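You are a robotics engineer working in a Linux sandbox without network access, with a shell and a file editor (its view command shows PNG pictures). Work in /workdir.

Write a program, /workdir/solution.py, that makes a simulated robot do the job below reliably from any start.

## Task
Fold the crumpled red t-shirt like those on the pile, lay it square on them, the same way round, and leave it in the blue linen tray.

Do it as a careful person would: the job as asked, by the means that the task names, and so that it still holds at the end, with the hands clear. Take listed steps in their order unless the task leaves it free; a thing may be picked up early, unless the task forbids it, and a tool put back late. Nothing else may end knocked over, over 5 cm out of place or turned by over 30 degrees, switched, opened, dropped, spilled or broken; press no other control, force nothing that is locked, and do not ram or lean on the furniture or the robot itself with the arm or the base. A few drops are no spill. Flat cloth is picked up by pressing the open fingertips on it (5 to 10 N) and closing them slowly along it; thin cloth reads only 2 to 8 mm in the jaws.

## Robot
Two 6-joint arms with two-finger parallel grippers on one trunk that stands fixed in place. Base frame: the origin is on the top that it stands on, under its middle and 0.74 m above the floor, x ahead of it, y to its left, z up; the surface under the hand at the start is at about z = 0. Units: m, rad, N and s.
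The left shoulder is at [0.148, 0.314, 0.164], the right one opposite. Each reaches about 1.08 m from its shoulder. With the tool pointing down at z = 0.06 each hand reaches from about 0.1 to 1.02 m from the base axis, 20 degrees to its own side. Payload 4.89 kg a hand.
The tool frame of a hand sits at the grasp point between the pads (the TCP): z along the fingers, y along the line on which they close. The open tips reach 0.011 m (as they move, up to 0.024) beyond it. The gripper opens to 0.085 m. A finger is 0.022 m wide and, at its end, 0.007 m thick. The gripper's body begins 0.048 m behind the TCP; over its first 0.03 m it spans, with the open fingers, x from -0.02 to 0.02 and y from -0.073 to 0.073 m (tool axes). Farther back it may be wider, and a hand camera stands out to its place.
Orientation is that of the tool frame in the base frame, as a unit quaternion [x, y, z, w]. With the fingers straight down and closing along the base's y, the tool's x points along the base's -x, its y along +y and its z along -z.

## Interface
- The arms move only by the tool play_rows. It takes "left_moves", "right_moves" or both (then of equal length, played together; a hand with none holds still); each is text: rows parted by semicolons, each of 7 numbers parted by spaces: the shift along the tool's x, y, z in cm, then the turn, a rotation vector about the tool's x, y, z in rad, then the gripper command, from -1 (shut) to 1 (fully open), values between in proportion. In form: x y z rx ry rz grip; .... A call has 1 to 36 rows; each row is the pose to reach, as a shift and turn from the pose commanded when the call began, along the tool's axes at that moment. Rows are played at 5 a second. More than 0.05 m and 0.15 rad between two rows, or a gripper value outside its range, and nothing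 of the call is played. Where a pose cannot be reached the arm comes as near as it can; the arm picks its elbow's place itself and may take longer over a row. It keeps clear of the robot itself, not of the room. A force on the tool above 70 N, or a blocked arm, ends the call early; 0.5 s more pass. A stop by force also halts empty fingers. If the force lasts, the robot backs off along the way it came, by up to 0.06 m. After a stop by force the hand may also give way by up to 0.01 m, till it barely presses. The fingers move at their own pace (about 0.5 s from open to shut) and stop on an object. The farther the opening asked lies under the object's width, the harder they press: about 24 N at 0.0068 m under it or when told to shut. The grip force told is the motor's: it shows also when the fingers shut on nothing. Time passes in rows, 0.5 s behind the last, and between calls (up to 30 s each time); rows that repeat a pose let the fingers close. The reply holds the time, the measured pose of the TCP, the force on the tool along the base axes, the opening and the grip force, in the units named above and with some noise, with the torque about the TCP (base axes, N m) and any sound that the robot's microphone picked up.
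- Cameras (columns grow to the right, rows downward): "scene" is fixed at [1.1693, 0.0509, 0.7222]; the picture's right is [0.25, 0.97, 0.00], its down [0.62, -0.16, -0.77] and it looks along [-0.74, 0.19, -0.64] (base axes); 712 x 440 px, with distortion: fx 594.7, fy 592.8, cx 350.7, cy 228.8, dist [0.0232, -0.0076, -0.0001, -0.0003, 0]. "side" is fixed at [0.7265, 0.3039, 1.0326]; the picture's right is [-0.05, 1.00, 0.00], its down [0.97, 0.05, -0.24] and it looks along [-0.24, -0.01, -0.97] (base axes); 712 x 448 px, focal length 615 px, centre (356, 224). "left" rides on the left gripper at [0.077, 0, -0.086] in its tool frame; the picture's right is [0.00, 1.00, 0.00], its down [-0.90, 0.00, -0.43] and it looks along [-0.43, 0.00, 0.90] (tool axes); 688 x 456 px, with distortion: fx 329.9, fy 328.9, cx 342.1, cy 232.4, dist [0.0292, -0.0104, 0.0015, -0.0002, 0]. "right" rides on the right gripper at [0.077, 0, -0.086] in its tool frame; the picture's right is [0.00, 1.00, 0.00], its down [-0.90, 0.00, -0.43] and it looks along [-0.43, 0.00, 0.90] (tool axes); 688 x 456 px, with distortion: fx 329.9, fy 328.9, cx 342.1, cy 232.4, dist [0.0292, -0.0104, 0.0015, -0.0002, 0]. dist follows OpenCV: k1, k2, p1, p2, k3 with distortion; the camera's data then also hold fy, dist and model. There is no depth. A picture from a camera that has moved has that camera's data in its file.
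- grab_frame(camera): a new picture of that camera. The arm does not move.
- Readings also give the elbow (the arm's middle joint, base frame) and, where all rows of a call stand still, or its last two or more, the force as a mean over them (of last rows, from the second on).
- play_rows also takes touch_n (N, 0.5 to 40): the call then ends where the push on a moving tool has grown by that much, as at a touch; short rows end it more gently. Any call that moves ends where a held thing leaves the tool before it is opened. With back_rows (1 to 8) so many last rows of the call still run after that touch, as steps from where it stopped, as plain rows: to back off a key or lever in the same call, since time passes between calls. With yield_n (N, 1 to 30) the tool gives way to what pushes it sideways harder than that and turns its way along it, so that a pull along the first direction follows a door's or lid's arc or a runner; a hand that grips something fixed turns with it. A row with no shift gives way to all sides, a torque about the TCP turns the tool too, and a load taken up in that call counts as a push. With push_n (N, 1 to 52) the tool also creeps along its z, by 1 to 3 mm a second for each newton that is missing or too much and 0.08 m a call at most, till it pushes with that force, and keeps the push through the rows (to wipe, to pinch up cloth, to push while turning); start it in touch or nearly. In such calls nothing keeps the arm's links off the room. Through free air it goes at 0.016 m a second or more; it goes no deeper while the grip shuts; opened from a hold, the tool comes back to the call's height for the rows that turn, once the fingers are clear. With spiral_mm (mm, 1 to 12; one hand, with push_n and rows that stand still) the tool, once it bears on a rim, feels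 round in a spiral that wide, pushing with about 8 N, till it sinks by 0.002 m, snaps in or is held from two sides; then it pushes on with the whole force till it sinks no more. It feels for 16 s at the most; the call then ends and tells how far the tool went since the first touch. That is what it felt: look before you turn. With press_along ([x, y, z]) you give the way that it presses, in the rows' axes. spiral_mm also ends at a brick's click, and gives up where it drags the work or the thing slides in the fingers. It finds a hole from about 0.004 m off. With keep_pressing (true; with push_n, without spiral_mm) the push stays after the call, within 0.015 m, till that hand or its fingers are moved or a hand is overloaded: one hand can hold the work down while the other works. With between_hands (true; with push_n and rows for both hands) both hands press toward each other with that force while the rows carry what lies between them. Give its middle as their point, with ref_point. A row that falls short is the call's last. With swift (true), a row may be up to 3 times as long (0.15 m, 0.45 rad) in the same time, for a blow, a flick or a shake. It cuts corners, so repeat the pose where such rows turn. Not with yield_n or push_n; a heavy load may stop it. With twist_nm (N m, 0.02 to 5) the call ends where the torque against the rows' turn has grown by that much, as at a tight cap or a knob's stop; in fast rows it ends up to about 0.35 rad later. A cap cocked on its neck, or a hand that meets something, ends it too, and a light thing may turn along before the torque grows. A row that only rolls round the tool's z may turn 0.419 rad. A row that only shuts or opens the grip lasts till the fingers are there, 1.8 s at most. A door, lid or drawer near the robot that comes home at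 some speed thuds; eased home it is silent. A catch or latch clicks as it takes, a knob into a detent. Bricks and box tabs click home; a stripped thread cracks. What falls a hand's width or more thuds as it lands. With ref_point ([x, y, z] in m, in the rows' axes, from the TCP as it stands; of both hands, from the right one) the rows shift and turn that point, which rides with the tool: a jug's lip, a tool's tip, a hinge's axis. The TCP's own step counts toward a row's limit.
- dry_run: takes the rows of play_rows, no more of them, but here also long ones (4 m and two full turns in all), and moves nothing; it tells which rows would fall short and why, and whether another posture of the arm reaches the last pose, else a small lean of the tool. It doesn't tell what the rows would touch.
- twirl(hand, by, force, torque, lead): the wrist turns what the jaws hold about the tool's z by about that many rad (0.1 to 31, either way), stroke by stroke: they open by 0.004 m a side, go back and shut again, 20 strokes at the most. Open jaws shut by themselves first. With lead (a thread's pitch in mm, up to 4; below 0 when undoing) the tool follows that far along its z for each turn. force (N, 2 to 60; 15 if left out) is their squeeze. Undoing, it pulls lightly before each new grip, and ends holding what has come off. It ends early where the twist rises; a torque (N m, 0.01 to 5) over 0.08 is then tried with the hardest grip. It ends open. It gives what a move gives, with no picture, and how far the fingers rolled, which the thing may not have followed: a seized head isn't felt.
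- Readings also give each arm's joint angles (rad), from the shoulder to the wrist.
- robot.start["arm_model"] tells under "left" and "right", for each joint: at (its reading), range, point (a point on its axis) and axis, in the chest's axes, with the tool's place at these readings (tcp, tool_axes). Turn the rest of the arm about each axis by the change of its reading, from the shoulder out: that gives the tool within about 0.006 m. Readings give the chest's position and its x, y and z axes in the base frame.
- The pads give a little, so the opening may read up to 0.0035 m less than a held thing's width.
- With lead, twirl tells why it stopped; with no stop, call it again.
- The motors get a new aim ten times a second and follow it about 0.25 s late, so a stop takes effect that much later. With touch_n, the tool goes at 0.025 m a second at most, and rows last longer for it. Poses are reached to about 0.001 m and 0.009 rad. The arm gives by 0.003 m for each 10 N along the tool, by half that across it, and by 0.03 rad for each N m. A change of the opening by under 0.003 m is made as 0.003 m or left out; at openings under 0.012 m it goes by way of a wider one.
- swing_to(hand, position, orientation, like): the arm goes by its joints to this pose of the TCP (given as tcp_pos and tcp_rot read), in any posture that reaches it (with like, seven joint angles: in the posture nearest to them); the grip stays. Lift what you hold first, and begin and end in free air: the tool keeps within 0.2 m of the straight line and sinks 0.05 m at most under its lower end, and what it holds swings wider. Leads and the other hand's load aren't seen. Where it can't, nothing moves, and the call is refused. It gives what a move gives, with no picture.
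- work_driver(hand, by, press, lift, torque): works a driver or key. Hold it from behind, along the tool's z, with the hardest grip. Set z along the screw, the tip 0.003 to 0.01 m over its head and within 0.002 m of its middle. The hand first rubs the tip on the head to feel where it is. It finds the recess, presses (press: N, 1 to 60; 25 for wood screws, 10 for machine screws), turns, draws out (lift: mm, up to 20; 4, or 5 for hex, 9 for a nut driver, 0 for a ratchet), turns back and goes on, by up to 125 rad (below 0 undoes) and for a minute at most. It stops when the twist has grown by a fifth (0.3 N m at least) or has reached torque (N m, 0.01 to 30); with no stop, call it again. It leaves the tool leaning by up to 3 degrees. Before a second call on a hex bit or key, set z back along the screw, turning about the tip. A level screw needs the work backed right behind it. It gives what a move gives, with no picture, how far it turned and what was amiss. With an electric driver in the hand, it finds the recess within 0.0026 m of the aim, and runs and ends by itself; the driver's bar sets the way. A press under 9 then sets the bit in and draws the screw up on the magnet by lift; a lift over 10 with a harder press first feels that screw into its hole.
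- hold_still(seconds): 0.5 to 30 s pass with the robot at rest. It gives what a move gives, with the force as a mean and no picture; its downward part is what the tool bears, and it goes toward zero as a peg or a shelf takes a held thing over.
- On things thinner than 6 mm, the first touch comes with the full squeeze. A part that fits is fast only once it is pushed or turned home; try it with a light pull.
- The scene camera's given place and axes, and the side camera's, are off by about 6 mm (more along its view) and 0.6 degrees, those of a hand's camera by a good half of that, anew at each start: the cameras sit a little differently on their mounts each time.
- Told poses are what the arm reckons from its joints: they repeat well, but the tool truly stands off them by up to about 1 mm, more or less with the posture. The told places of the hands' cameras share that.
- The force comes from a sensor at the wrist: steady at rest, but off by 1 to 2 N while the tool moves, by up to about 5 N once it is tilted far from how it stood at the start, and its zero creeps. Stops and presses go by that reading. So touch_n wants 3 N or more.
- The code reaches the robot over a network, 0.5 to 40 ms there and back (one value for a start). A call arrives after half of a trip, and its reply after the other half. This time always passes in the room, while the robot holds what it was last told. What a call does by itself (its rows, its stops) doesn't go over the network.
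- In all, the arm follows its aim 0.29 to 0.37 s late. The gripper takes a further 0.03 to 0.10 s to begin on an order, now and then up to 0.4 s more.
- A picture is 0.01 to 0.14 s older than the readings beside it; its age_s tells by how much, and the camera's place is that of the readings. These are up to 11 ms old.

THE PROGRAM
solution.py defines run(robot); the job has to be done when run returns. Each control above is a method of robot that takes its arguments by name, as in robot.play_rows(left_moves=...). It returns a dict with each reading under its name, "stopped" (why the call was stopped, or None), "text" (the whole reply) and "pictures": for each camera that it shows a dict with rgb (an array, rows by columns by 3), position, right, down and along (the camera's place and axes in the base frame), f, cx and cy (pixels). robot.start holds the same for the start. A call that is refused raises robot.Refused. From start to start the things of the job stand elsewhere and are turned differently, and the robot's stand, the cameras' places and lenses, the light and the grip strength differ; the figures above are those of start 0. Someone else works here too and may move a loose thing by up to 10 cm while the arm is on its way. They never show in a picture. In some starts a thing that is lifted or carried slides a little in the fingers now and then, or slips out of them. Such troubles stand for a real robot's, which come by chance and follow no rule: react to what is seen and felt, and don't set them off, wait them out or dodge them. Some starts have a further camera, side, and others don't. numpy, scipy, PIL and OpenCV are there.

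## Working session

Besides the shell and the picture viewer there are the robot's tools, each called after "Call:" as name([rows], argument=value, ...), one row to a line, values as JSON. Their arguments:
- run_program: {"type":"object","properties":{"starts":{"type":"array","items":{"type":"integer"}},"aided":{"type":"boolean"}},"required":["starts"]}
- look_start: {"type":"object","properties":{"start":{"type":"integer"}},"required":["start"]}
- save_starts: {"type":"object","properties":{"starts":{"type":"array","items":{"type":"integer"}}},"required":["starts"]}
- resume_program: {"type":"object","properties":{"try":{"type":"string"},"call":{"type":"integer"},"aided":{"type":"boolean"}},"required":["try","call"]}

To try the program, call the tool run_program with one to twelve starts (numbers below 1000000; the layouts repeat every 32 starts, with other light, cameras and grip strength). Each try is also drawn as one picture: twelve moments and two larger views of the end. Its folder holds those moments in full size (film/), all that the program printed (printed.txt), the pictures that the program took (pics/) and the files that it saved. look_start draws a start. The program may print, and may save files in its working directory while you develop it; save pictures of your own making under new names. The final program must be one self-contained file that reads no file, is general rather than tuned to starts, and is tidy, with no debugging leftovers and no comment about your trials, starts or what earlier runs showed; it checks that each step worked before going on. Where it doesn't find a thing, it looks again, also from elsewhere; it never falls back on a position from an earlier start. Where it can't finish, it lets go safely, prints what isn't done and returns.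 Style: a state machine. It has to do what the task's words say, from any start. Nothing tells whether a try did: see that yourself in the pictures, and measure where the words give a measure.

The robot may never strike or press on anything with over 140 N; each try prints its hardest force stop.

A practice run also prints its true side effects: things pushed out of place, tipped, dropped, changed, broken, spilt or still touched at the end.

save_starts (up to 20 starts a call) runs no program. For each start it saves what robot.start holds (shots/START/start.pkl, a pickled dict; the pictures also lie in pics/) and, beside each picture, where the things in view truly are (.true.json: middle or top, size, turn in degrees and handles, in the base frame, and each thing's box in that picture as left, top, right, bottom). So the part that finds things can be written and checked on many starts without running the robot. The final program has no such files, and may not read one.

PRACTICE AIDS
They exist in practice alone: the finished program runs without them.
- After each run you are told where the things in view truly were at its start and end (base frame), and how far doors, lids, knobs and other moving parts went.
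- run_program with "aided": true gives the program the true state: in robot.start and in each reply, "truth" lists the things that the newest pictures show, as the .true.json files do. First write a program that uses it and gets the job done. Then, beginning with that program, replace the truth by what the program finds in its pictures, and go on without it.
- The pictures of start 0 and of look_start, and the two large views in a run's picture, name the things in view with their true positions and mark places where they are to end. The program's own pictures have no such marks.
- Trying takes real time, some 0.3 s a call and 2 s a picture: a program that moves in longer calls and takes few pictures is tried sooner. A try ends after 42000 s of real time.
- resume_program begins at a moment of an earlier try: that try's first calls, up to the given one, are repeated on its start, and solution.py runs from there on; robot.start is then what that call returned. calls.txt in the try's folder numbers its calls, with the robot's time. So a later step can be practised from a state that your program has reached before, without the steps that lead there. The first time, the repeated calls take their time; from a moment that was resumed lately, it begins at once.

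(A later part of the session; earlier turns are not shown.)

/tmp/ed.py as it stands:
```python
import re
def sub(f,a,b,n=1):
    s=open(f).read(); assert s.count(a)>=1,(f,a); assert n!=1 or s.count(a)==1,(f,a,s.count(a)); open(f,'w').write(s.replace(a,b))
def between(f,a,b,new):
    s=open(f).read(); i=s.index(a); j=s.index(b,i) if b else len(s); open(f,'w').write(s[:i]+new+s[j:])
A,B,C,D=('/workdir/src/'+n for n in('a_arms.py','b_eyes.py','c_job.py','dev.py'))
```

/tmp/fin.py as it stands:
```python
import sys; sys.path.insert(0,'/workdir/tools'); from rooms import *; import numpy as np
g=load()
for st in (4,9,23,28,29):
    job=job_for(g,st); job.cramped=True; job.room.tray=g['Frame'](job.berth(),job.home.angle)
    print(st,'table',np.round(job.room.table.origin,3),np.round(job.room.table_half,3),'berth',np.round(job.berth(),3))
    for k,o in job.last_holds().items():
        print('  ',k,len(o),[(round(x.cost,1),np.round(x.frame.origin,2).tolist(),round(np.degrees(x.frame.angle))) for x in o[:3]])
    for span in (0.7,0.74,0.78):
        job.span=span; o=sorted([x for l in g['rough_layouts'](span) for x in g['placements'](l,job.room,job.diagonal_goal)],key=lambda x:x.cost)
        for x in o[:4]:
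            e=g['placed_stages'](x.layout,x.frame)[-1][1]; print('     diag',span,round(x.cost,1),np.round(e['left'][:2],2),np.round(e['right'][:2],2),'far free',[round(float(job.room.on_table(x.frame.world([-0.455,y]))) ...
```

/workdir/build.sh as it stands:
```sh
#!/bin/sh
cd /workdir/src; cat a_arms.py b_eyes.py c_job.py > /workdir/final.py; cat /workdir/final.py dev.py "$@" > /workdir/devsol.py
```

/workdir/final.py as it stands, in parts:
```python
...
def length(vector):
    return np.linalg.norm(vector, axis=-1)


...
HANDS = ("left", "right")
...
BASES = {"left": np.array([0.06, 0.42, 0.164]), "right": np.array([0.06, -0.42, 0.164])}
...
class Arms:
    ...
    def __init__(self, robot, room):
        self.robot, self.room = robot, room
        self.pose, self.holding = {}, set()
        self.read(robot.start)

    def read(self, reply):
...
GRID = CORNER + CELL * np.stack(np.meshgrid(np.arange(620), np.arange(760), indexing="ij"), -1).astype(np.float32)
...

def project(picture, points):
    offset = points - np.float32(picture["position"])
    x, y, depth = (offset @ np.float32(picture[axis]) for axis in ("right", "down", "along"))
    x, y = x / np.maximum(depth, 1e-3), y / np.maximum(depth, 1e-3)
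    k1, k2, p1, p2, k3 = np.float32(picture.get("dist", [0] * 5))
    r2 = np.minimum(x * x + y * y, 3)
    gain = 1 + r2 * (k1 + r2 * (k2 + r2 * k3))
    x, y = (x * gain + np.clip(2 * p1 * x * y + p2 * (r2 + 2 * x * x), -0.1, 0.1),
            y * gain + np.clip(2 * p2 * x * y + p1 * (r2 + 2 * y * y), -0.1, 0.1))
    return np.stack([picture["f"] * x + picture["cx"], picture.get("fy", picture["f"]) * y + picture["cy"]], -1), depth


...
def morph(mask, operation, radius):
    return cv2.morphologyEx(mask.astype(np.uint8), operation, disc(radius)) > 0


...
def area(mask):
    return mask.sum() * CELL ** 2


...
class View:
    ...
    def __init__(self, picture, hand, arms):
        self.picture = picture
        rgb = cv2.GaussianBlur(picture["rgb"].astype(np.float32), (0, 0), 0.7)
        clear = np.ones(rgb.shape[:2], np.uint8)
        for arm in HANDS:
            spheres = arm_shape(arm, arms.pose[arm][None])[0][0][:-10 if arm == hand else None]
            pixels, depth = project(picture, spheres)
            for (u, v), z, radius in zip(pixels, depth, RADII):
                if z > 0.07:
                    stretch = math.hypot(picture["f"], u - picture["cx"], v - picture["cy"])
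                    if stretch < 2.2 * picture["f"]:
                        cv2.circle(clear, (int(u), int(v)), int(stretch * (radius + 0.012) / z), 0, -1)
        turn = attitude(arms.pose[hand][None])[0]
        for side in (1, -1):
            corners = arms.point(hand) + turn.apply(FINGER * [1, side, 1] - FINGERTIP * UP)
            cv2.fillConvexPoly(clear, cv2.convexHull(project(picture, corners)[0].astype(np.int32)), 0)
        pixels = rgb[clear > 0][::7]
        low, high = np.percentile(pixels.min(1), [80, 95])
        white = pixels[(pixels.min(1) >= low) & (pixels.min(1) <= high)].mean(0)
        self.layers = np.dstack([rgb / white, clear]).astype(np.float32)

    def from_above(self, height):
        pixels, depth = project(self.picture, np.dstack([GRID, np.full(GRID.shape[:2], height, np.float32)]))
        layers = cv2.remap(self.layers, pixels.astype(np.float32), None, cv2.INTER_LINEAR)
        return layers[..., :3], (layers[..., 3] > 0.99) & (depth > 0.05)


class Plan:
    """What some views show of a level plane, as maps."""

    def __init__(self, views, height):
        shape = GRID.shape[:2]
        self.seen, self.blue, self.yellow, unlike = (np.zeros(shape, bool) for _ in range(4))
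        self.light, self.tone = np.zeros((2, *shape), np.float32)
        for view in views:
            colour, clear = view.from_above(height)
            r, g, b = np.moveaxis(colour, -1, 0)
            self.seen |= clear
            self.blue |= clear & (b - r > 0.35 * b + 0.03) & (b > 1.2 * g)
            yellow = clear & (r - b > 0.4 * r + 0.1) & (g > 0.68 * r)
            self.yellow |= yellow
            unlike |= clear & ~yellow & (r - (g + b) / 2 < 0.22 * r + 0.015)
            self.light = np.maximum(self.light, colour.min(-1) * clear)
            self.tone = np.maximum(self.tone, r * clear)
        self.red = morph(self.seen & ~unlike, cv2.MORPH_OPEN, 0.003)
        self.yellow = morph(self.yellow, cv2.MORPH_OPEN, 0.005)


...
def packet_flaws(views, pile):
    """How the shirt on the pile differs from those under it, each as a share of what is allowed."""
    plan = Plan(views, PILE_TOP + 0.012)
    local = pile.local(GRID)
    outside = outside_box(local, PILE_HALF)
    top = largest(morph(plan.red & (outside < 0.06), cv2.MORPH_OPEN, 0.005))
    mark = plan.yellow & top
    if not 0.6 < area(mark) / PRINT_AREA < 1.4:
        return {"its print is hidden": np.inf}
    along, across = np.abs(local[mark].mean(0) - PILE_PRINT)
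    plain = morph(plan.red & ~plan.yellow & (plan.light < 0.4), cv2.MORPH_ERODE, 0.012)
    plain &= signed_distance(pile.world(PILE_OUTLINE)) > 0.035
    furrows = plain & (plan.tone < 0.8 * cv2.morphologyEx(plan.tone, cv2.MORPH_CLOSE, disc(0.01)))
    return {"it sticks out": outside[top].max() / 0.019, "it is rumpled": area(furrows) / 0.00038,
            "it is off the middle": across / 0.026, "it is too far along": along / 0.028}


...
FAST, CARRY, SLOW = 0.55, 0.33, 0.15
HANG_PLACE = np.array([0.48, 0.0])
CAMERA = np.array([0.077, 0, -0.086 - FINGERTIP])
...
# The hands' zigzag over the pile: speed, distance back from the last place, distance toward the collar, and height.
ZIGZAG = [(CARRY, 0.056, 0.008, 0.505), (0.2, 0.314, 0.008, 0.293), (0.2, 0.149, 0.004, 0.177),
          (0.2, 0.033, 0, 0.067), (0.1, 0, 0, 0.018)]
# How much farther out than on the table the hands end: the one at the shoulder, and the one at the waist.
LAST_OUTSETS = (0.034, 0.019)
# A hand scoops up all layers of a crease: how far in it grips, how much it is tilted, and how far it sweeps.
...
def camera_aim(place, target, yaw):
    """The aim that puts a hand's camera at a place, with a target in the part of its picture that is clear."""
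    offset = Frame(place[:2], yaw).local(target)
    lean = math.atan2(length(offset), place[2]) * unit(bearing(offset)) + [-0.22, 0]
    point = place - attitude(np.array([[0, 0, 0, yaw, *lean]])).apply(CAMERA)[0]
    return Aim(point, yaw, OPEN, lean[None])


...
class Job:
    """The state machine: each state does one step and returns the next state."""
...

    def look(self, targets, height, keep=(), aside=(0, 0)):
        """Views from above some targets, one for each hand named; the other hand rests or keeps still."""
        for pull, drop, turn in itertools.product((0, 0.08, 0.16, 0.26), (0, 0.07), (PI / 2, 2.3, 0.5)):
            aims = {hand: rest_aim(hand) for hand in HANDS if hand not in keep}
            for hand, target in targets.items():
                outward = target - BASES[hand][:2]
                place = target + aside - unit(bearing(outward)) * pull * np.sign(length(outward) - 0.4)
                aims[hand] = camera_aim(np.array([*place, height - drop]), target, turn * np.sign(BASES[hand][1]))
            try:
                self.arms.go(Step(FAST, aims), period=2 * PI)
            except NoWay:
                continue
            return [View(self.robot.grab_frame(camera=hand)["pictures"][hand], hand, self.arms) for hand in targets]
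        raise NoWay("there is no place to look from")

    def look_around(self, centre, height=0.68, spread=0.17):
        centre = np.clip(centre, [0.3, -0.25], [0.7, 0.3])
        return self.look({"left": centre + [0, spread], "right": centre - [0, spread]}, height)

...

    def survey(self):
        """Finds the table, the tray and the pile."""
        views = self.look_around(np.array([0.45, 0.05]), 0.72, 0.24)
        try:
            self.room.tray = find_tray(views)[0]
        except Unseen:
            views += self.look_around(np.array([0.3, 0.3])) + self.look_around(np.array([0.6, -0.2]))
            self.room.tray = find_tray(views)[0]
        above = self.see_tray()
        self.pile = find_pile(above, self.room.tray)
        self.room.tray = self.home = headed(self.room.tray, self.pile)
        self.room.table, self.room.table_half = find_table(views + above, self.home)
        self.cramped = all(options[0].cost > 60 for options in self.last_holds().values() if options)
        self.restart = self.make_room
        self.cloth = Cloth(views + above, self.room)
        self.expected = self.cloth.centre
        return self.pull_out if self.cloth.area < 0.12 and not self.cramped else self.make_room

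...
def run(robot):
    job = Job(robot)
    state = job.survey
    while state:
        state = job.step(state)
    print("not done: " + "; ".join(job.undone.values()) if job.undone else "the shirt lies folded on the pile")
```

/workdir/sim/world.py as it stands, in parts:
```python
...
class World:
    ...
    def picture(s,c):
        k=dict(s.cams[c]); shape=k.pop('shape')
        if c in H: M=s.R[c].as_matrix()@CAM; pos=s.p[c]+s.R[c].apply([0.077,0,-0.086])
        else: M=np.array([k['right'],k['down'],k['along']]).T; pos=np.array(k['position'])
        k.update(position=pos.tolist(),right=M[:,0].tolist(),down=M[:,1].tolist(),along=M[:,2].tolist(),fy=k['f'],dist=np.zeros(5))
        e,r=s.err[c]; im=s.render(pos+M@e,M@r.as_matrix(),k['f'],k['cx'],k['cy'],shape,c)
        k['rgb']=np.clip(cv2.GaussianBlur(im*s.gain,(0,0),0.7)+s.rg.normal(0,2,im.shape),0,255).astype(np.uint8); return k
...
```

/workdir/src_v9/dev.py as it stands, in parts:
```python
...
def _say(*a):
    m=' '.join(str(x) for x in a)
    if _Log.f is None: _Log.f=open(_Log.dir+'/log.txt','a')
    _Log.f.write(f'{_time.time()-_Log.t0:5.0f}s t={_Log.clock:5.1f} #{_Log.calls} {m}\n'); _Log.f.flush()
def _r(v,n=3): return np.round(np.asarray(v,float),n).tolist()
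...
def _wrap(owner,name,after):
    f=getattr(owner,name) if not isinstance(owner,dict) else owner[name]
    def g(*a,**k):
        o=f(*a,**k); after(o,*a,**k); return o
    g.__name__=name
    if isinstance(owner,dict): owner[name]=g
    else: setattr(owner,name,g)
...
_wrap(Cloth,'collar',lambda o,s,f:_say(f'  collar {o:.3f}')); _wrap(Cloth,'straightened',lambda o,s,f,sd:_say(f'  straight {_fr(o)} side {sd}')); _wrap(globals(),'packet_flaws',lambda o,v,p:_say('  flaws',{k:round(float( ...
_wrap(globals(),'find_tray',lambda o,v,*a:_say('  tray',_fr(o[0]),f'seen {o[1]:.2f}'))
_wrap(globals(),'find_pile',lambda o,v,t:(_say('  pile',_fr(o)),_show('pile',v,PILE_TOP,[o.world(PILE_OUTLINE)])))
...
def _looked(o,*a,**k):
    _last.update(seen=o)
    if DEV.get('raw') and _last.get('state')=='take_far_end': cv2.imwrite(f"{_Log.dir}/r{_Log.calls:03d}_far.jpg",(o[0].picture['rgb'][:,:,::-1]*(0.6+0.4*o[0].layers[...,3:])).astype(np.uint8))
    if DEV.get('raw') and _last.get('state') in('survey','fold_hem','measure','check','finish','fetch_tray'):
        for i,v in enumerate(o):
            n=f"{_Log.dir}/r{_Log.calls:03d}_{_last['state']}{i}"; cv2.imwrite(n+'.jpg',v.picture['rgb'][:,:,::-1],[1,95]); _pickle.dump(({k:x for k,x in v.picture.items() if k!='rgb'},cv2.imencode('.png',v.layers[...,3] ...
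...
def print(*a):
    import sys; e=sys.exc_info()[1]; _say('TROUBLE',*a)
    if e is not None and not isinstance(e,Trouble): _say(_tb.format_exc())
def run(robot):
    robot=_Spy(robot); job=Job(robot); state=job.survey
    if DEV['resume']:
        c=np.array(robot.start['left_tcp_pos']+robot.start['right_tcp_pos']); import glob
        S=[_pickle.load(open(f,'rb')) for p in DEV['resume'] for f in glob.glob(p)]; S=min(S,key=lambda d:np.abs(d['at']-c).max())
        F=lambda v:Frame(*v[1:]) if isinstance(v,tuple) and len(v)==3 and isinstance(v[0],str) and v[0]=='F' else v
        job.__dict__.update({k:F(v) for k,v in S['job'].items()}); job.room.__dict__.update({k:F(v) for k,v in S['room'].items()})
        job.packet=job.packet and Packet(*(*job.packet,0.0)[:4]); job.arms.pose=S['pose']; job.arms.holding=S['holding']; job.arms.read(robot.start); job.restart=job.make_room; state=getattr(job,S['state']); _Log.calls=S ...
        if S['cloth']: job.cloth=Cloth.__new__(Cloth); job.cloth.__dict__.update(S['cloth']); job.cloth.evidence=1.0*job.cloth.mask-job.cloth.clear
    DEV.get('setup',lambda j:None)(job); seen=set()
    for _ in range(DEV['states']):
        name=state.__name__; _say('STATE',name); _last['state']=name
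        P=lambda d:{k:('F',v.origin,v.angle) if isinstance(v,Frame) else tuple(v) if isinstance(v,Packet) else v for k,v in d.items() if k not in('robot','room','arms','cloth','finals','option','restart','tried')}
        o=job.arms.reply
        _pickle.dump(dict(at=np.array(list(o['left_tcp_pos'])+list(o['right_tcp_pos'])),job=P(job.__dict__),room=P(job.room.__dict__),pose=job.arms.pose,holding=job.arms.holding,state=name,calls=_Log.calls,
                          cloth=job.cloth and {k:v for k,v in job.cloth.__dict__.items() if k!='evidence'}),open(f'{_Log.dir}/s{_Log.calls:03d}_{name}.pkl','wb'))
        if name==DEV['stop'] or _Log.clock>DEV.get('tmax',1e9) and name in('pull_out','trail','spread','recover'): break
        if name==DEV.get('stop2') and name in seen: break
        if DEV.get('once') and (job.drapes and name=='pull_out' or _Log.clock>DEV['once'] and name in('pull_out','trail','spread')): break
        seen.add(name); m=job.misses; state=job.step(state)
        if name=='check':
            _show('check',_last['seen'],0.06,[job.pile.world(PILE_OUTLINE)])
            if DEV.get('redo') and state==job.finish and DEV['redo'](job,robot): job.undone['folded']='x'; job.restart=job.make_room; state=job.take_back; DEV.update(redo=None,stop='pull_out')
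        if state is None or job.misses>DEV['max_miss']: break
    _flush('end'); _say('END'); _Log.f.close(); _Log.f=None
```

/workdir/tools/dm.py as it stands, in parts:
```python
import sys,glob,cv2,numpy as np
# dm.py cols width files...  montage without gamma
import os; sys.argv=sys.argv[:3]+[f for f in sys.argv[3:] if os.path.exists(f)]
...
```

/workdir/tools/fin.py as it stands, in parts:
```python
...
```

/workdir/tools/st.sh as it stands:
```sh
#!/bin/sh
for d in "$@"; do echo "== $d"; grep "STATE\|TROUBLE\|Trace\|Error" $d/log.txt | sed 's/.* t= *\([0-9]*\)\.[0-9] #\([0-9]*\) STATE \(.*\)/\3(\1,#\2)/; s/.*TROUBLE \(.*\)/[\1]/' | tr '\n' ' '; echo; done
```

```bash
cd /workdir; cat > /tmp/e1.py <<'E'
exec(open('/tmp/ed.py').read())
sub(C,'''ZIGZAG = [(CARRY, 0.056, 0.008, 0.505), (0.2, 0.314, 0.008, 0.293), (0.2, 0.149, 0.004, 0.177),''','''ZIGZAG = [(CARRY, 0.048, 0.008, 0.505), (0.2, 0.306, 0.008, 0.293), (0.2, 0.146, 0.004, 0.177),''')
sub(C,'LAST_OUTSETS = (0.034, 0.019)','LAST_OUTSETS = (0.03, 0.022)')
sub(B,'plan.tone < 0.8 * cv2','plan.tone < 0.75 * cv2')
sub(B,'area(furrows) / 0.00038','area(furrows) / 0.00027')
sub(B,'''        self.picture = picture
        rgb =''','''        across, down = arms.skew[hand]
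        self.picture = picture = {**picture, "cx": picture["cx"] + across, "cy": picture["cy"] + down}
        rgb =''')
sub(B,'''class Plan:
''','''def picture_skew(views):
    """The shift in pixels that makes two views agree which one camera took from one place, turned either way."""
    both = morph(views[0].from_above(0.0)[1] & views[1].from_above(0.0)[1], cv2.MORPH_ERODE, 0.03)[::2, ::2]
    pixels = [project(view.picture, level(0.0)[::2, ::2])[0].astype(np.float32) for view in views]

    def mismatch(shift):
        one, other = (cv2.remap(view.layers, where + np.float32(shift), None, cv2.INTER_LINEAR)
                      for view, where in zip(views, pixels))
        return np.abs(one - other)[both].sum() + shift @ shift

    shift = minimize(mismatch, [0, 0], method="Nelder-Mead",
                     options=dict(initial_simplex=[[0, 0], [2, 0], [0, 2]], xatol=0.1, fatol=np.inf)).x
    return shift * (length(shift) < 10)


class Plan:
''')
sub(B,'project(self.picture, np.dstack([GRID, np.full(GRID.shape[:2], height, np.float32)]))','project(self.picture, level(height))')
sub(B,'''def project(picture''','''def level(height):
    return np.dstack([GRID, np.full(GRID.shape[:2], height, np.float32)])


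def project(picture''')
sub(A,'''        self.pose, self.holding = {}, set()
''','''        self.pose, self.holding = {}, set()
        self.skew = dict.fromkeys(HANDS, (0.0, 0.0))
''')
sub(C,'def look(self, targets, height, keep=(), aside=(0, 0)):','def look(self, targets, height, keep=(), aside=(0, 0), flip=1):')
sub(C,'''                aims[hand] = camera_aim(np.array([*place, height - drop]), target, turn * np.sign(BASES[hand][1]))''','''                yaw = flip * turn * np.sign(BASES[hand][1])
                aims[hand] = camera_aim(np.array([*place, height - drop]), target, yaw)''')
sub(C,'def look_around(self, centre, height=0.68, spread=0.17):','def look_around(self, centre, height=0.68, spread=0.17, flip=1):')
sub(C,'"right": centre - [0, spread]}, height)','"right": centre - [0, spread]}, height, flip=flip)')
sub(C,'''    def survey(self):
''','''    def calibrate(self):
        """Finds how far each hand's camera looks aside."""
        views = [self.look_around(OVERVIEW, 0.72, 0.24, flip) for flip in (-1, 1)]
        self.arms.skew = dict(zip(HANDS, map(picture_skew, zip(*views))))
        return self.survey

    def survey(self):
''')
sub(C,'views = self.look_around(np.array([0.45, 0.05]), 0.72, 0.24)','views = self.look_around(OVERVIEW, 0.72, 0.24)')
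sub(C,'HANG_PLACE = np.array([0.48, 0.0])','OVERVIEW, HANG_PLACE = np.array([0.45, 0.05]), np.array([0.48, 0.0])')
sub(C,'''    state = job.survey
''','''    state = job.calibrate
''')
sub(D,'job=Job(robot); state=job.survey','job=Job(robot); state=job.calibrate')
sub(D,"job.arms.holding=S['holding'];","job.arms.holding=S['holding']; job.arms.skew=S.get('skew',job.arms.skew);")
sub(D,"holding=job.arms.holding,state=name","holding=job.arms.holding,skew=job.arms.skew,state=name")
sub(D,"_wrap(globals(),'find_tray'","_wrap(globals(),'picture_skew',lambda o,v:_say('  skew',_r(o,2),[_r(x.picture['position']) for x in v]))\n_wrap(globals(),'find_tray'")
sub(D,"in('survey','fold_hem'","in('calibrate','survey','fold_hem'")
E
python3 /tmp/e1.py; ./build.sh; cat > /tmp/cal.py <<'E'
import sys,os,time; os.chdir('/workdir/sim'); sys.path.insert(0,'.'); from world import *
g={}; exec(open('/workdir/final.py').read(),g)
for st in map(int,sys.argv[1:]):
    w=World(st,out=None); w.say=lambda *a:0; w.every=99
    for k in 'left','right': e,r=w.err[k]; w.err[k]=(e*1.5,r*r)
    j=g['Job'](w); j.survey(); a=j.pile.origin-w.pile[:2]
    t=time.process_time(); t0=w.t; j.calibrate(); t=w.t-t0; j.survey(); b=j.pile.origin-w.pile[:2]
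    ex={k:np.round((np.linalg.inv(w.err[k][1].as_matrix())@(np.array([0,0.16,0.72])-w.err[k][0]))[:2]/(np.linalg.inv(w.err[k][1].as_matrix())@(np.array([0,0.16,0.72])-w.err[k][0]))[2]*330-np.array([0,0.16/0.72*330]),1).tolist() for k in('left','right')}
    print(st,(a*1000).round(1),(b*1000).round(1),{k:np.round(v,1).tolist() for k,v in j.arms.skew.items()},ex,round(t,1))
E
python3 /tmp/cal.py 0 1 2 3 4 5 7 9
```

```text
0 [-1.3  1.1] [-1.1  0.3] {'left': [0.1, 0.4], 'right': [7.6, 2.4]} {'left': [1.3, 0.1], 'right': [6.2, 1.7]} 5.8
1 [-5.5 -3.1] [-0.2 -0. ] {'left': [3.0, -1.7], 'right': [1.7, 1.0]} {'left': [2.3, -1.5], 'right': [1.1, 0.9]} 5.8
2 [ 0.6 -3. ] [-0.  -0.1] {'left': [-0.4, -1.6], 'right': [1.0, -0.3]} {'left': [-1.4, -1.2], 'right': [-0.0, 0.3]} 5.8
3 [ 0.5 -0.2] [-1.3  0. ] {'left': [-1.1, -0.2], 'right': [2.6, -5.8]} {'left': [-0.9, 0.1], 'right': [1.5, -5.3]} 5.8
4 [-7.6  0.1] [-1.3 -0.2] {'left': [3.5, 0.2], 'right': [1.1, 3.5]} {'left': [2.4, -1.0], 'right': [1.8, 3.6]} 5.8
5 [-2.9  0.3] [-0.1  0.8] {'left': [1.7, -0.3], 'right': [0.6, -5.4]} {'left': [0.9, -0.5], 'right': [2.0, -5.1]} 5.8
7 [-10.3  -3.1] [-0.4  0.1] {'left': [5.8, -1.8], 'right': [1.0, 1.6]} {'left': [3.8, -2.4], 'right': [-0.1, 1.9]} 5.8
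9 [1.2 6.3] [-0.2  0.4] {'left': [-0.8, 3.4], 'right': [-0.8, 5.4]} {'left': [0.9, 2.8], 'right': [2.0, 4.0]} 5.8
```

```bash
cd /workdir; python3 /tmp/fin.py; sh tools/st.sh runs/017_start36 | cut -c1-230 | head -90; ls runs/017_start36/d*
```

```text
4 table [0.118 0.127] [0.465 0.59 ] berth [0.297 0.572]
   (('hem', 1), ('shoulder', 1)) 9 [(np.float64(48.4), [0.65, 0.31], -142), (np.float64(61.6), [0.63, 0.29], -142), (np.float64(102.6), [0.17, -0.03], 38)]
   (('shoulder', 1), ('hem', 1)) 7 [(np.float64(95.7), [0.17, -0.03], 38), (np.float64(99.3), [0.15, 0.01], 30), (np.float64(102.7), [0.17, -0.01], 38)]
   (('hem', -1), ('shoulder', -1)) 12 [(np.float64(25.2), [0.46, 0.24], -120), (np.float64(25.6), [0.46, 0.26], -120), (np.float64(27.2), [0.54, 0.24], -128)]
   (('shoulder', -1), ('hem', -1)) 7 [(np.float64(71.3), [0.64, 0.3], -135), (np.float64(74.0), [0.64, 0.28], -135), (np.float64(79.0), [0.64, 0.27], -142)]
     diag 0.7 23.5 [0.45 0.4 ] [ 0.02 -0.16] far free [-0.069, -0.077]
     diag 0.7 24.9 [0.45 0.42] [ 0.02 -0.14] far free [-0.055, -0.063]
     diag 0.7 26.7 [0.47 0.44] [ 0.04 -0.12] far free [-0.055, -0.063]
     diag 0.7 28.0 [0.49 0.44] [ 0.06 -0.12] far free [-0.069, -0.077]
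     diag 0.74 22.9 [0.47 0.43] [ 0.02 -0.16] far free [-0.065, -0.073]
     diag 0.74 25.3 [0.43 0.39] [-0.02 -0.2 ] far free [-0.065, -0.073]
     diag 0.74 26.2 [0.45 0.43] [-0.   -0.16] far free [-0.051, -0.059]
     diag 0.74 26.9 [0.5  0.39] [-0.02 -0.13] far free [-0.071, -0.071]
     diag 0.78 25.9 [0.46 0.42] [-0.01 -0.2 ] far free [-0.069, -0.077]
     diag 0.78 26.6 [0.46 0.44] [-0.01 -0.18] far free [-0.055, -0.062]
     diag 0.78 27.8 [0.48 0.37] [-0.08 -0.19] far free [-0.075, -0.075]
     diag 0.78 28.3 [0.44 0.42] [-0.03 -0.2 ] far free [-0.055, -0.062]
9 table [0.153 0.174] [0.465 0.59 ] berth [0.316 0.592]
   (('hem', 1), ('shoulder', 1)) 7 [(np.float64(43.8), [0.65, 0.31], -142), (np.float64(54.9), [0.63, 0.29], -142), (np.float64(64.8), [0.67, 0.33], -142)]
   (('shoulder', 1), ('hem', 1)) 1 [(np.float64(102.0), [0.27, -0.03], 38)]
   (('hem', -1), ('shoulder', -1)) 12 [(np.float64(24.6), [0.46, 0.26], -120), (np.float64(27.5), [0.44, 0.24], -120), (np.float64(27.8), [0.48, 0.22], -128)]
   (('shoulder', -1), ('hem', -1)) 6 [(np.float64(68.5), [0.64, 0.34], -135), (np.float64(69.8), [0.64, 0.3], -135), (np.float64(78.3), [0.64, 0.29], -142)]
     diag 0.7 20.0 [0.62 0.51] [0.01 0.16] far free [0.015, 0.031]
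     diag 0.7 21.5 [0.64 0.49] [0.03 0.14] far free [-0.013, 0.002]
     diag 0.7 23.8 [0.57 0.53] [0.01 0.1 ] far free [0.013, 0.021]
     diag 0.7 24.8 [0.64 0.51] [0.03 0.16] far free [0.001, 0.017]
     diag 0.74 23.3 [0.47 0.43] [ 0.02 -0.16] far free [-0.075, -0.082]
     diag 0.74 25.0 [0.51 0.47] [ 0.06 -0.12] far free [-0.075, -0.082]
     diag 0.74 26.5 [0.47 0.45] [ 0.02 -0.14] far free [-0.06, -0.068]
     diag 0.74 27.3 [0.47 0.41] [ 0.02 -0.18] far free [-0.089, -0.097]
     diag 0.78 24.5 [0.5  0.46] [ 0.03 -0.16] far free [-0.078, -0.086]
     diag 0.78 26.7 [0.46 0.44] [-0.01 -0.18] far free [-0.064, -0.072]
     diag 0.78 27.1 [0.52 0.48] [ 0.05 -0.14] far free [-0.078, -0.086]
     diag 0.78 28.8 [0.44 0.42] [-0.03 -0.2 ] far free [-0.064, -0.072]
23 table [0.116 0.141] [0.465 0.59 ] berth [0.297 0.572]
   (('hem', 1), ('shoulder', 1)) 2 [(np.float64(42.3), [0.65, 0.29], -142), (np.float64(58.3), [0.63, 0.31], -142)]
   (('shoulder', 1), ('hem', 1)) 0 []
   (('hem', -1), ('shoulder', -1)) 12 [(np.float64(28.5), [0.44, 0.24], -120), (np.float64(29.7), [0.46, 0.24], -120), (np.float64(32.0), [0.52, 0.22], -128)]
   (('shoulder', -1), ('hem', -1)) 6 [(np.float64(62.5), [0.62, 0.34], -135), (np.float64(69.9), [0.64, 0.34], -135), (np.float64(73.4), [0.64, 0.29], -142)]
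     diag 0.7 25.7 [0.43 0.4 ] [-0.   -0.16] far free [-0.066, -0.074]
     diag 0.7 26.4 [0.41 0.38] [-0.02 -0.18] far free [-0.066, -0.074]
     diag 0.7 28.2 [0.39 0.36] [-0.04 -0.2 ] far free [-0.066, -0.074]
     diag 0.7 29.7 [0.49 0.44] [ 0.06 -0.12] far free [-0.08, -0.088]
     diag 0.74 24.4 [0.47 0.43] [ 0.02 -0.16] far free [-0.077, -0.085]
     diag 0.74 26.7 [0.45 0.43] [-0.   -0.16] far free [-0.063, -0.07]
     diag 0.74 28.0 [0.47 0.45] [ 0.02 -0.14] far free [-0.063, -0.07]
     diag 0.74 29.2 [0.49 0.43] [ 0.04 -0.16] far free [-0.091, -0.099]
     diag 0.78 27.7 [0.46 0.44] [-0.01 -0.18] far free [-0.066, -0.074]
     diag 0.78 28.6 [0.44 0.42] [-0.03 -0.2 ] far free [-0.066, -0.074]
     diag 0.78 30.7 [0.52 0.43] [-0.04 -0.13] far free [-0.072, -0.072]
     diag 0.78 30.9 [0.44 0.4 ] [-0.03 -0.22] far free [-0.08, -0.088]
28 table [0.154 0.174] [0.465 0.59 ] berth [0.31  0.586]
   (('hem', 1), ('shoulder', 1)) 12 [(np.float64(45.6), [0.65, 0.29], -142), (np.float64(58.9), [0.63, 0.31], -142), (np.float64(59.9), [0.67, 0.33], -142)]
   (('shoulder', 1), ('hem', 1)) 10 [(np.float64(83.2), [0.21, 0.01], 38), (np.float64(87.2), [0.23, 0.01], 38), (np.float64(89.9), [0.19, 0.05], 30)]
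   (('hem', -1), ('shoulder', -1)) 12 [(np.float64(24.2), [0.46, 0.26], -120), (np.float64(27.1), [0.44, 0.24], -120), (np.float64(27.6), [0.48, 0.22], -128)]
   (('shoulder', -1), ('hem', -1)) 8 [(np.float64(68.5), [0.62, 0.34], -135), (np.float64(75.5), [0.64, 0.31], -142), (np.float64(79.2), [0.64, 0.29], -142)]
     diag 0.7 20.5 [0.62 0.51] [0.01 0.16] far free [0.016, 0.031]
     diag 0.7 21.5 [0.6  0.51] [-0.01  0.16] far free [0.03, 0.046]
     diag 0.7 24.0 [0.59 0.53] [0.03 0.1 ] far free [-0.001, 0.007]
     diag 0.7 24.6 [0.6  0.49] [-0.01  0.14] far free [0.016, 0.031]
     diag 0.74 23.2 [0.47 0.43] [ 0.02 -0.16] far free [-0.074, -0.082]
     diag 0.74 24.7 [0.51 0.47] [ 0.06 -0.12] far free [-0.074, -0.082]
     diag 0.74 26.3 [0.51 0.45] [ 0.06 -0.14] far free [-0.088, -0.096]
     diag 0.74 27.1 [0.47 0.41] [ 0.02 -0.18] far free [-0.088, -0.096]
     diag 0.78 24.2 [0.5  0.46] [ 0.03 -0.16] far free [-0.077, -0.085]
     diag 0.78 26.0 [0.5  0.48] [ 0.03 -0.14] far free [-0.063, -0.071]
     diag 0.78 26.7 [0.46 0.42] [-0.01 -0.2 ] far free [-0.077, -0.085]
     diag 0.78 28.7 [0.52 0.46] [ 0.05 -0.16] far free [-0.092, -0.099]
29 table [0.093 0.15 ] [0.465 0.59 ] berth [0.297 0.572]
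   (('hem', 1), ('shoulder', 1)) 1 [(np.float64(54.5), [0.63, 0.31], -142)]
   (('shoulder', 1), ('hem', 1)) 0 []
   (('hem', -1), ('shoulder', -1)) 10 [(np.float64(37.5), [0.44, 0.26], -120), (np.float64(38.2), [0.48, 0.22], -128), (np.float64(48.0), [0.5, 0.2], -128)]
   (('shoulder', -1), ('hem', -1)) 3 [(np.float64(63.9), [0.64, 0.33], -142), (np.float64(72.0), [0.64, 0.31], -142), (np.float64(79.6), [0.64, 0.34], -135)]
     diag 0.7 32.5 [0.43 0.4 ] [-0.   -0.16] far free [-0.089, -0.097]
     diag 0.7 33.4 [0.43 0.38] [-0.   -0.18] far free [-0.103, -0.111]
     diag 0.7 34.1 [0.47 0.42] [ 0.04 -0.14] far free [-0.103, -0.111]
     diag 0.7 34.8 [0.46 0.33] [-0.04 -0.17] far free [-0.124, -0.124]
     diag 0.74 31.9 [0.43 0.41] [-0.02 -0.18] far free [-0.086, -0.093]
     diag 0.74 32.6 [0.47 0.41] [ 0.02 -0.18] far free [-0.114, -0.122]
     diag 0.74 32.8 [0.47 0.43] [ 0.02 -0.16] far free [-0.1, -0.107]
     diag 0.74 32.9 [0.54 0.37] [ 0.02 -0.15] far free [-0.148, -0.148]
     diag 0.78 32.1 [0.52 0.41] [-0.04 -0.15] far free [-0.109, -0.109]
     diag 0.78 32.3 [0.52 0.39] [-0.04 -0.17] far free [-0.123, -0.123]
     diag 0.78 32.8 [0.54 0.41] [-0.02 -0.15] far free [-0.123, -0.123]
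     diag 0.78 33.1 [0.54 0.37] [-0.02 -0.19] far free [-0.152, -0.152]
== runs/017_start36
survey(0,#0) make_room(4,#5) assess(23,#14) pull_out(25,#17) trail(42,#25) take_far_end(48,#27) trail(68,#38) take_far_end(74,#40) lay_open(95,#51) assess(104,#56) pull_out(107,#59) trail(121,#70) take_far_end(128,#72) lay_open(14
runs/017_start36/d01_pile.jpg
runs/017_start36/d02_table.jpg
runs/017_start36/d03_pull_out.jpg
runs/017_start36/d04_take_far_end.jpg
runs/017_start36/d05_take_far_end.jpg
runs/017_start36/d06_pull_out.jpg
runs/017_start36/d07_pull_out.jpg
runs/017_start36/d08_take_far_end.jpg
runs/017_start36/d09_pull_out.jpg
runs/017_start36/d10_take_far_end.jpg
runs/017_start36/d11_pull_out.jpg
runs/017_start36/d12_take_far_end.jpg
runs/017_start36/d13_end.jpg
```

```bash
cd /workdir; sh tools/st.sh runs/017_start36 | cut -c1-900; grep -E "doubled|as_laid|TROUBLE" runs/017_start36/log.txt | cut -c1-250; python3 tools/dm.py 3 520 runs/017_start36/d0[2679]* runs/017_start36/d1[13]*
```

```text
== runs/017_start36
survey(0,#0) make_room(4,#5) assess(23,#14) pull_out(25,#17) trail(42,#25) take_far_end(48,#27) trail(68,#38) take_far_end(74,#40) lay_open(95,#51) assess(104,#56) pull_out(107,#59) trail(121,#70) take_far_end(128,#72) lay_open(144,#83) assess(153,#88) spread(157,#91) pull_out(157,#91) trail(177,#96) take_far_end(184,#98) lay_open(200,#109) assess(208,#114) pull_out(210,#117) trail(220,#122) take_far_end(227,#124) lay_open(244,#135) assess(252,#140) pull_out(257,#145) 
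 2821s t=107.9 #59   doubled iou 0.730 pleats 0.163
 2821s t=107.9 #59   as_laid {}
 4112s t=157.3 #91   doubled iou 0.916 pleats 0.000
 4112s t=157.3 #91   as_laid {('hem', 1): [0.518, 0.413], ('sleeve', 1): [0.605, -0.02], ('shoulder', 1): False, ('sleeve', -1): [-0.054, -0.121], ('shoulder', -1): [0.076, -0.179]}
 5537s t=210.9 #117   doubled iou 0.691 pleats 0.085
 5537s t=210.9 #117   as_laid {}
 6611s t=257.6 #145   doubled iou 0.734 pleats 0.111
 6611s t=257.6 #145   as_laid {}
```

View /workdir/view/o.jpg

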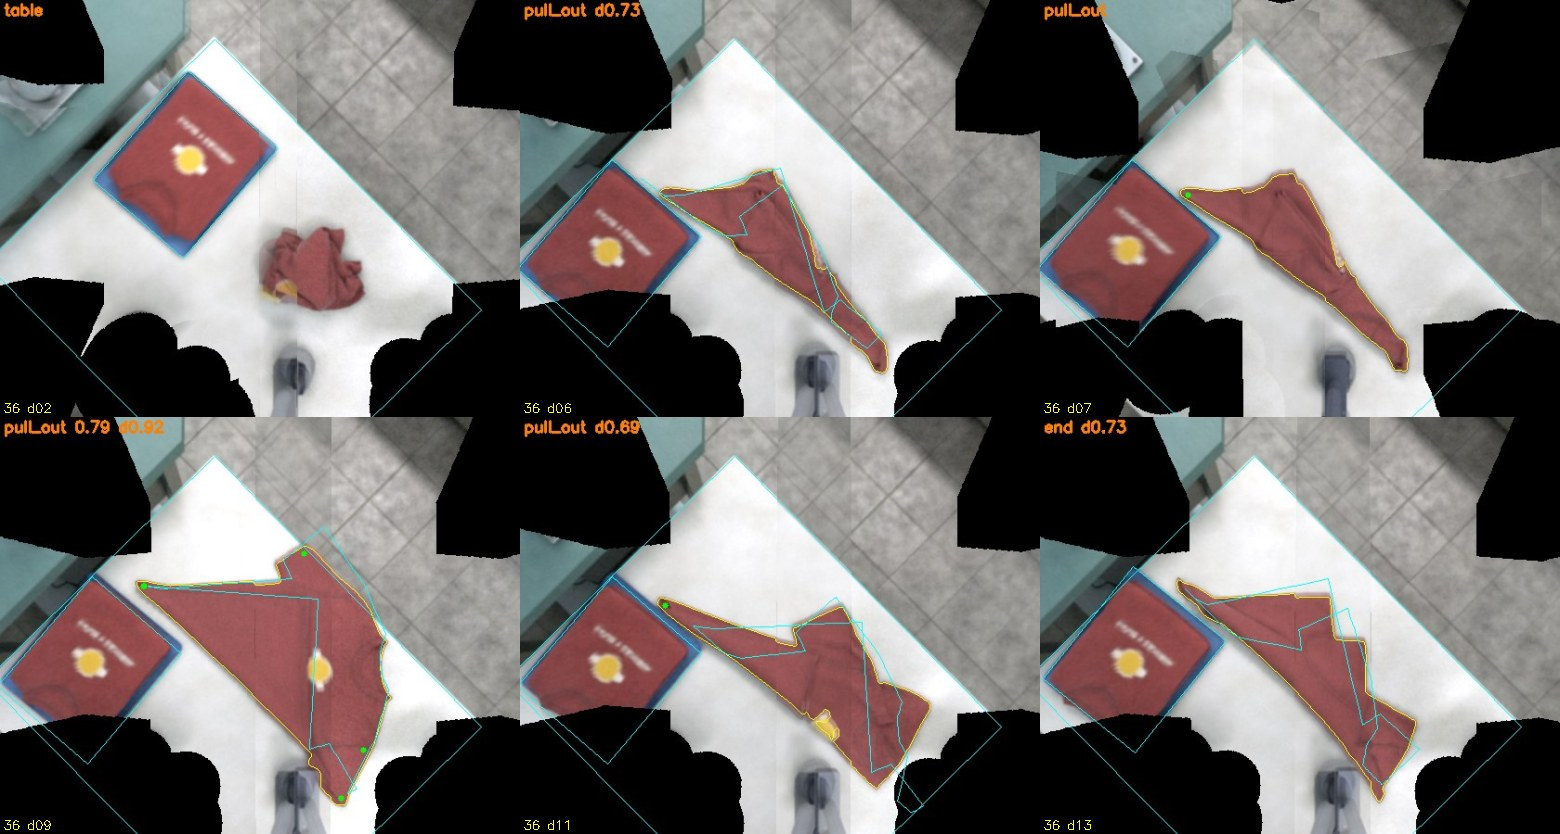

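```bash
cd /workdir; ls runs | cut -d_ -f1 | uniq -c | tr '\n' ' '; for r in runs/00[0-3]_*; do echo $r $(stat -c '%y' $r/film.png | cut -c6-19) $(stat -c '%y' $r/calls.txt | cut -c6-19) $(head -c0 $r/log.txt 2>/dev/null; ls -tr --time-style=+%T -l $r | sed -n 2p | awk '{print $6}'); done; python3 /tmp/lays.py | cut -c1-160
```

```text
      1 003       3 004      12 005       4 006       4 007       4 008       4 009       1 010       1 011       4 012       4 013       4 014       4 015       4 016       4 017 runs/003_start18 01-01 00:00:00 01-01 00:00:00 00:00:00
runs/013_start11 39 trailings 2 holder right ['sleeve'] 0.0036 far ['hem'] 0.0036 span 0.804 iou 0.909 0.028
runs/013_start13 39 trailings 2 holder right ['sleeve', 'shoulder'] 0.0036 far ['hem'] 0.0043 span 0.74 iou 0.894 0.030
runs/013_start7 26 trailings 1 holder left ['hem'] 0.0032 far ['sleeve', 'shoulder'] 0.0068 span 0.792 iou 0.906 0.031
runs/013_start8 26 trailings 1 holder left ['hem'] 0.0036 far ['shoulder'] 0.006 span 0.768 iou 0.821 0.066
runs/014_start33 26 trailings 1 holder left ['hem'] 0.0032 far ['sleeve'] 0.0032 span 0.82 iou 0.925 0.007
runs/014_start34 39 trailings 2 holder right ['sleeve', 'shoulder'] 0.0032 far ['hem'] 0.0032 span 0.764 iou 0.784 0.121
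runs/014_start37 26 trailings 1 holder left [] 0.0032 far [] 0.0036 span 0.792 iou 0.618 0.137
runs/014_start37 55 trailings 1 holder left ['hem'] 0.0024 far ['sleeve', 'shoulder'] 0.0048 span 0.82 iou 0.785 0.100
runs/014_start46 39 trailings 2 holder right ['sleeve'] 0.0032 far ['hem'] 0.004 span 0.808 iou 0.920 0.013
runs/015_start38 26 trailings 1 holder left ['hem'] 0.0031 far ['sleeve', 'shoulder'] 0.0039 span 0.79 iou 0.810 0.103
runs/015_start42 39 trailings 2 holder right ['sleeve'] 0.0036 far ['hem'] 0.0028 span 0.785 iou 0.907 0.010
runs/015_start47 39 trailings 2 holder right ['sleeve', 'shoulder'] 0.0036 far [] 0.0023 span 0.786 iou 0.899 0.024
runs/015_start48 43 trailings 2 holder right ['sleeve'] 0.004 far ['hem'] 0.0028 span 0.803 iou 0.909 0.013
runs/016_start41 -- ['match (0.391,0.617,264.3) iou 0.807']
runs/016_start41 150 trailings 2 holder right ['sleeve', 'shoulder'] 0.0045 far ['hem'] 0.0035 span 0.758 iou 0.854 0.038
runs/016_start50 39 trailings 2 holder right ['sleeve', 'shoulder'] 0.0036 far ['hem'] 0.0024 span 0.795 iou 0.888 0.025
runs/016_start51 26 trailings 1 holder left ['hem'] 0.0036 far ['sleeve', 'shoulder'] 0.0044 span 0.803 iou 0.886 0.040
runs/016_start51 95 trailings 2 holder right ['sleeve', 'shoulder'] 0.004 far ['hem'] 0.0032 span 0.792 iou 0.800 0.118
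runs/016_start56 52 trailings 3 holder left ['hem'] 0.0024 far ['sleeve'] 0.0035 span 0.77 iou 0.896 0.018
runs/017_start36 51 trailings 2 holder right [] 0.0037 far [] 0.003 span 0.795 iou 0.730 0.163
runs/017_start36 83 trailings 1 holder left ['hem'] 0.0022 far ['sleeve'] 0.0037 span 0.819 iou 0.916 0.000
runs/017_start36 109 trailings 1 holder left [] 0.0037 far [] 0.0037 span 0.796 iou 0.691 0.085
runs/017_start36 135 trailings 1 holder left [] 0.0033 far [] 0.0037 span 0.818 iou 0.734 0.111
runs/017_start49 26 trailings 1 holder left ['hem'] 0.0031 far ['sleeve', 'shoulder'] 0.0039 span 0.783 iou 0.922 0.002
runs/017_start52 55 trailings 2 holder right ['sleeve'] 0.0029 far ['hem'] 0.0038 span 0.819 iou 0.924 0.013
runs/017_start57 39 trailings 2 holder right ['shoulder'] 0.004 far ['hem'] 0.004 span 0.792 iou 0.905 0.020
runs/007_start0 -- []
runs/007_start0 -- []
runs/007_start1 -- []
runs/007_start1 -- []
runs/007_start13 -- ['match (0.227,-0.115,41.1) iou 0.643']
runs/007_start13 -- []
runs/007_start22 -- ['match (0.976,-0.107,176.4) iou 0.662']
runs/007_start22 -- ['match (0.080,-0.023,-29.8) iou 0.618']
runs/008_start0 -- []
runs/008_start0 -- ['match (-0.061,-0.117,2.0) iou 0.639']
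runs/008_start1 -- []
runs/008_start22 -- []
runs/008_start7 -- []
runs/008_start7 -- []
runs/009_start12 24 trailings 1 holder left ['hem'] 0.004 far ['sleeve'] 0.0048 span 0.762 iou 0.888 0.042
runs/009_start2 36 trailings 2 holder right ['sleeve'] 0.0032 far ['hem'] 0.0032 span 0.778 iou 0.898 0.026
runs/009_start2 70 trailings 1 holder left ['hem'] 0.0044 far [] 0.0036 span 0.76 iou 0.913 0.014
runs/009_start21 36 trailings 2 holder right ['hem'] 0.0036 far ['sleeve'] 0.0044 span 0.745 iou 0.808 0.072
runs/009_start3 36 trailings 2 holder right ['sleeve'] 0.0036 far ['hem'] 0.0027 span 0.774 iou 0.874 0.028
runs/012_start0 51 trailings 1 holder left ['hem'] 0.0035 far ['sleeve'] 0.0035 span 0.815 iou 0.921 0.016
runs/012_start21 39 trailings 2 holder right ['sleeve'] 0.0036 far ['hem'] 0.004 span 0.806 iou 0.915 0.017
runs/012_start3 26 trailings 1 holder left ['hem'] 0.0032 far ['sleeve', 'shoulder'] 0.004 span 0.775 iou 0.919 0.008
runs/012_start7 39 trailings 2 holder right ['shoulder'] 0.0044 far ['hem'] 0.0053 span 0.762 iou 0.897 0.016
```

```bash
cd /workdir; for r in runs/005_*; do echo $r $(tail -1 $r/calls.txt | cut -c1-30) "|" $(tail -1 $r/log.txt 2>/dev/null | cut -c1-40) "|" $(head -c 100 $r/printed.txt); done; ls -la --time-style=full-iso runs/005_start0 2>/dev/null| head; grep -n "lay_open\|trailings" /tmp/fin.py | head -3; cat tools/replay.py
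```

```text
runs/005_start0 19 38.9 s grab_frame | | variant ('hem', 0) 18:06:43 [1 clear] 4s t=1.0 | l [0.35, 0.5, 0.4] F [0.3, 0.4, -0.1] g 0.0851 | r
runs/005_start1 19 46.2 s grab_frame | | variant ('sleeve', 0) 18:06:44 [1 clear] 5s t=1.5 | l [0.35, 0.5, 0.399] F [-0.1, -0.1, -0.2] g 0.08
runs/005_start12 15 27.6 s grab_frame | | variant ('two', 0) 18:05:37 [1 clear] 5s t=1.3 | l [0.35, 0.5, 0.4] F [-0.6, -0.3, 0.1] g 0.0853 | r
runs/005_start13 22 40.7 s grab_frame | | variant ('sleeve', 3) 18:05:36 [1 clear] 5s t=1.1 | l [0.35, 0.499, 0.4] F [0.2, -0.1, 0.1] g 0.0851
runs/005_start17 13 21.2 s grab_frame | | variant ('collar', -0.03, 1) 18:05:35 [1 clear] 4s t=1.1 | l [0.35, 0.5, 0.4] F [0.5, 0.1, -0.1] g 0
runs/005_start18 13 24.9 s grab_frame | | variant ('collar', 0.03, 1) 18:06:35 [1 clear] 6s t=1.1 | l [0.35, 0.5, 0.4] F [0.1, 0.1, 0.2] g 0.0
runs/005_start2 19 33.0 s grab_frame | | variant ('hem', 1) 18:06:41 [1 clear] 4s t=1.1 | l [0.35, 0.5, 0.399] F [0.4, -0.1, -0.7] g 0.0852 |
runs/005_start25 13 27.0 s grab_frame | | variant ('collar', -0.03, -1) 18:05:37 [1 clear] 3s t=0.9 | l [0.35, 0.5, 0.4] F [0.2, -0.1, -0.5] g
runs/005_start26 13 25.8 s grab_frame | | variant ('collar', 0.03, -1) 18:05:36 [1 clear] 5s t=1.1 | l [0.35, 0.5, 0.4] F [0.5, -0.2, -0.3] g
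runs/005_start3 19 46.6 s grab_frame | | variant ('sleeve', 1) 18:05:37 [1 clear] 5s t=1.2 | l [0.35, 0.5, 0.4] F [0.2, 0.0, -0.5] g 0.0853 |
runs/005_start7 13 25.3 s grab_frame | | variant ('collar', 0.0, -1) 18:06:46 [1 clear] 5s t=1.2 | l [0.35, 0.499, 0.4] F [0.3, -0.3, 0.2] g
runs/005_start8 22 46.1 s grab_frame | | variant ('sleeve', 2) 18:06:42 [1 clear] 4s t=1.0 | l [0.35, 0.5, 0.399] F [-0.6, 0.1, 0.2] g 0.0852
total 1304
drwxr-xr-x  2 agent agent    4096 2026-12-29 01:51:36.491876356 +0000 .
drwxr-xr-x 60 agent agent    4096 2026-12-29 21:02:31.554400263 +0000 ..
-rw-r--r--  1 agent agent     377 1970-01-01 00:00:00.000000000 +0000 calls.txt
-rw-r--r--  1 agent agent 1303403 1970-01-01 00:00:00.000000000 +0000 film.png
-rw-r--r--  1 agent agent    3849 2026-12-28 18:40:35.532156612 +0000 printed.txt
-rw-r--r--  1 agent agent   11514 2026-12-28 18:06:42.322147116 +0000 solution.py
import sys,pickle,numpy as np,math
from scipy.spatial.transform import Rotation as R
sys.path.insert(0,'/workdir/tools'); from rooms import load
np.set_printoptions(precision=3,suppress=True,linewidth=200)
H=('left','right')
class Stub:
    class Refused(Exception): pass
    def __init__(s,g,S,st,taut):
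        s.g=g; s.taut=taut; s.start=pickle.load(open(f'/workdir/shots/{st%32}/start.pkl','rb')); s.calls=[]
        s.R={h:g['attitude'](S['pose'][h][None])[0] for h in H}; s.p={h:S['at'][3*k:3*k+3] for k,h in enumerate(H)}; s.gr={h:S['pose'][h][6] for h in H}; s.start.update(s.reply())
    def reply(s,stop=None):
        o=dict(stopped=stop,text='',clock=0)
        for h in H: o[h+'_tcp_pos']=s.p[h].tolist(); o[h+'_tcp_rot']=s.R[h].as_quat().tolist(); o[h+'_finger_gap']=max(0.003,(s.gr[h]+1)*0.0425); o[h+'_force']=[0,0,0]
        return o
    def play_rows(s,**k):
        P={};Q={}
        for h in H:
            if h+'_moves' in k:
                r=np.array([[float(x) for x in l.split()] for l in k[h+'_moves'].split(';')]); P[h]=s.p[h]+s.R[h].apply(r[:,:3]/100); Q[h]=s.R[h]*R.from_rotvec(r[:,3:6]); s.gr[h]=r[-1,6]
        n=-1; stop=None
        if 'touch_n' in k and len(P)==2:
            d=np.linalg.norm(P['left']-P['right'],axis=1)
            if d.max()>s.taut: n=int(np.argmax(d>s.taut)); stop='touch'
        s.calls.append((P,Q,k))
        for h in P: s.p[h]=P[h][n]; s.R[h]=Q[h][n]
        return s.reply(stop)
def restore(g,f,st,taut=9):
    S=pickle.load(open(f,'rb')); r=Stub(g,S,st,taut); job=g['Job'](r)
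    F=lambda v:g['Frame'](*v[1:]) if isinstance(v,tuple) and len(v)==3 and isinstance(v[0],str) and v[0]=='F' else v
    job.__dict__.update({k:F(v) for k,v in S['job'].items()}); job.room.__dict__.update({k:F(v) for k,v in S['room'].items()})
    job.packet=job.packet and g['Packet'](*(*job.packet,0.0)[:4]); job.arms.pose=S['pose']; job.arms.holding=S['holding']; job.arms.read(r.start)
    if S['cloth']: job.cloth=g['Cloth'].__new__(g['Cloth']); job.cloth.__dict__.update(S['cloth']); job.cloth.evidence=1.0*job.cloth.mask-job.cloth.clear
    return job,r,S
if __name__=='__main__':
    g=load(); ns={}; exec(open('/workdir/exp/base.py').read(),ns)
    job,r,S=restore(g,sys.argv[1],int(sys.argv[2]),float(sys.argv[3])); getattr(job,S['state'])()
    P,Q,k=r.calls[int(sys.argv[4])]; print([a for a in k if 'moves' not in a])
    for i in range(len(P['left'])):
        t={h:P[h][i]+Q[h][i].apply([0,0,0.022]) for h in H}; q={h:ns['arm'](h,P[h][i],Q[h][i])[2] for h in H}
        print(i+1,P['left'][i],P['right'][i],f"{np.linalg.norm(t['left']-t['right']):.3f}",' | '.join(' '.join(f'{v:5.2f}' for v in q[h].values()) for h in H))
    print(list(q['left']))
```

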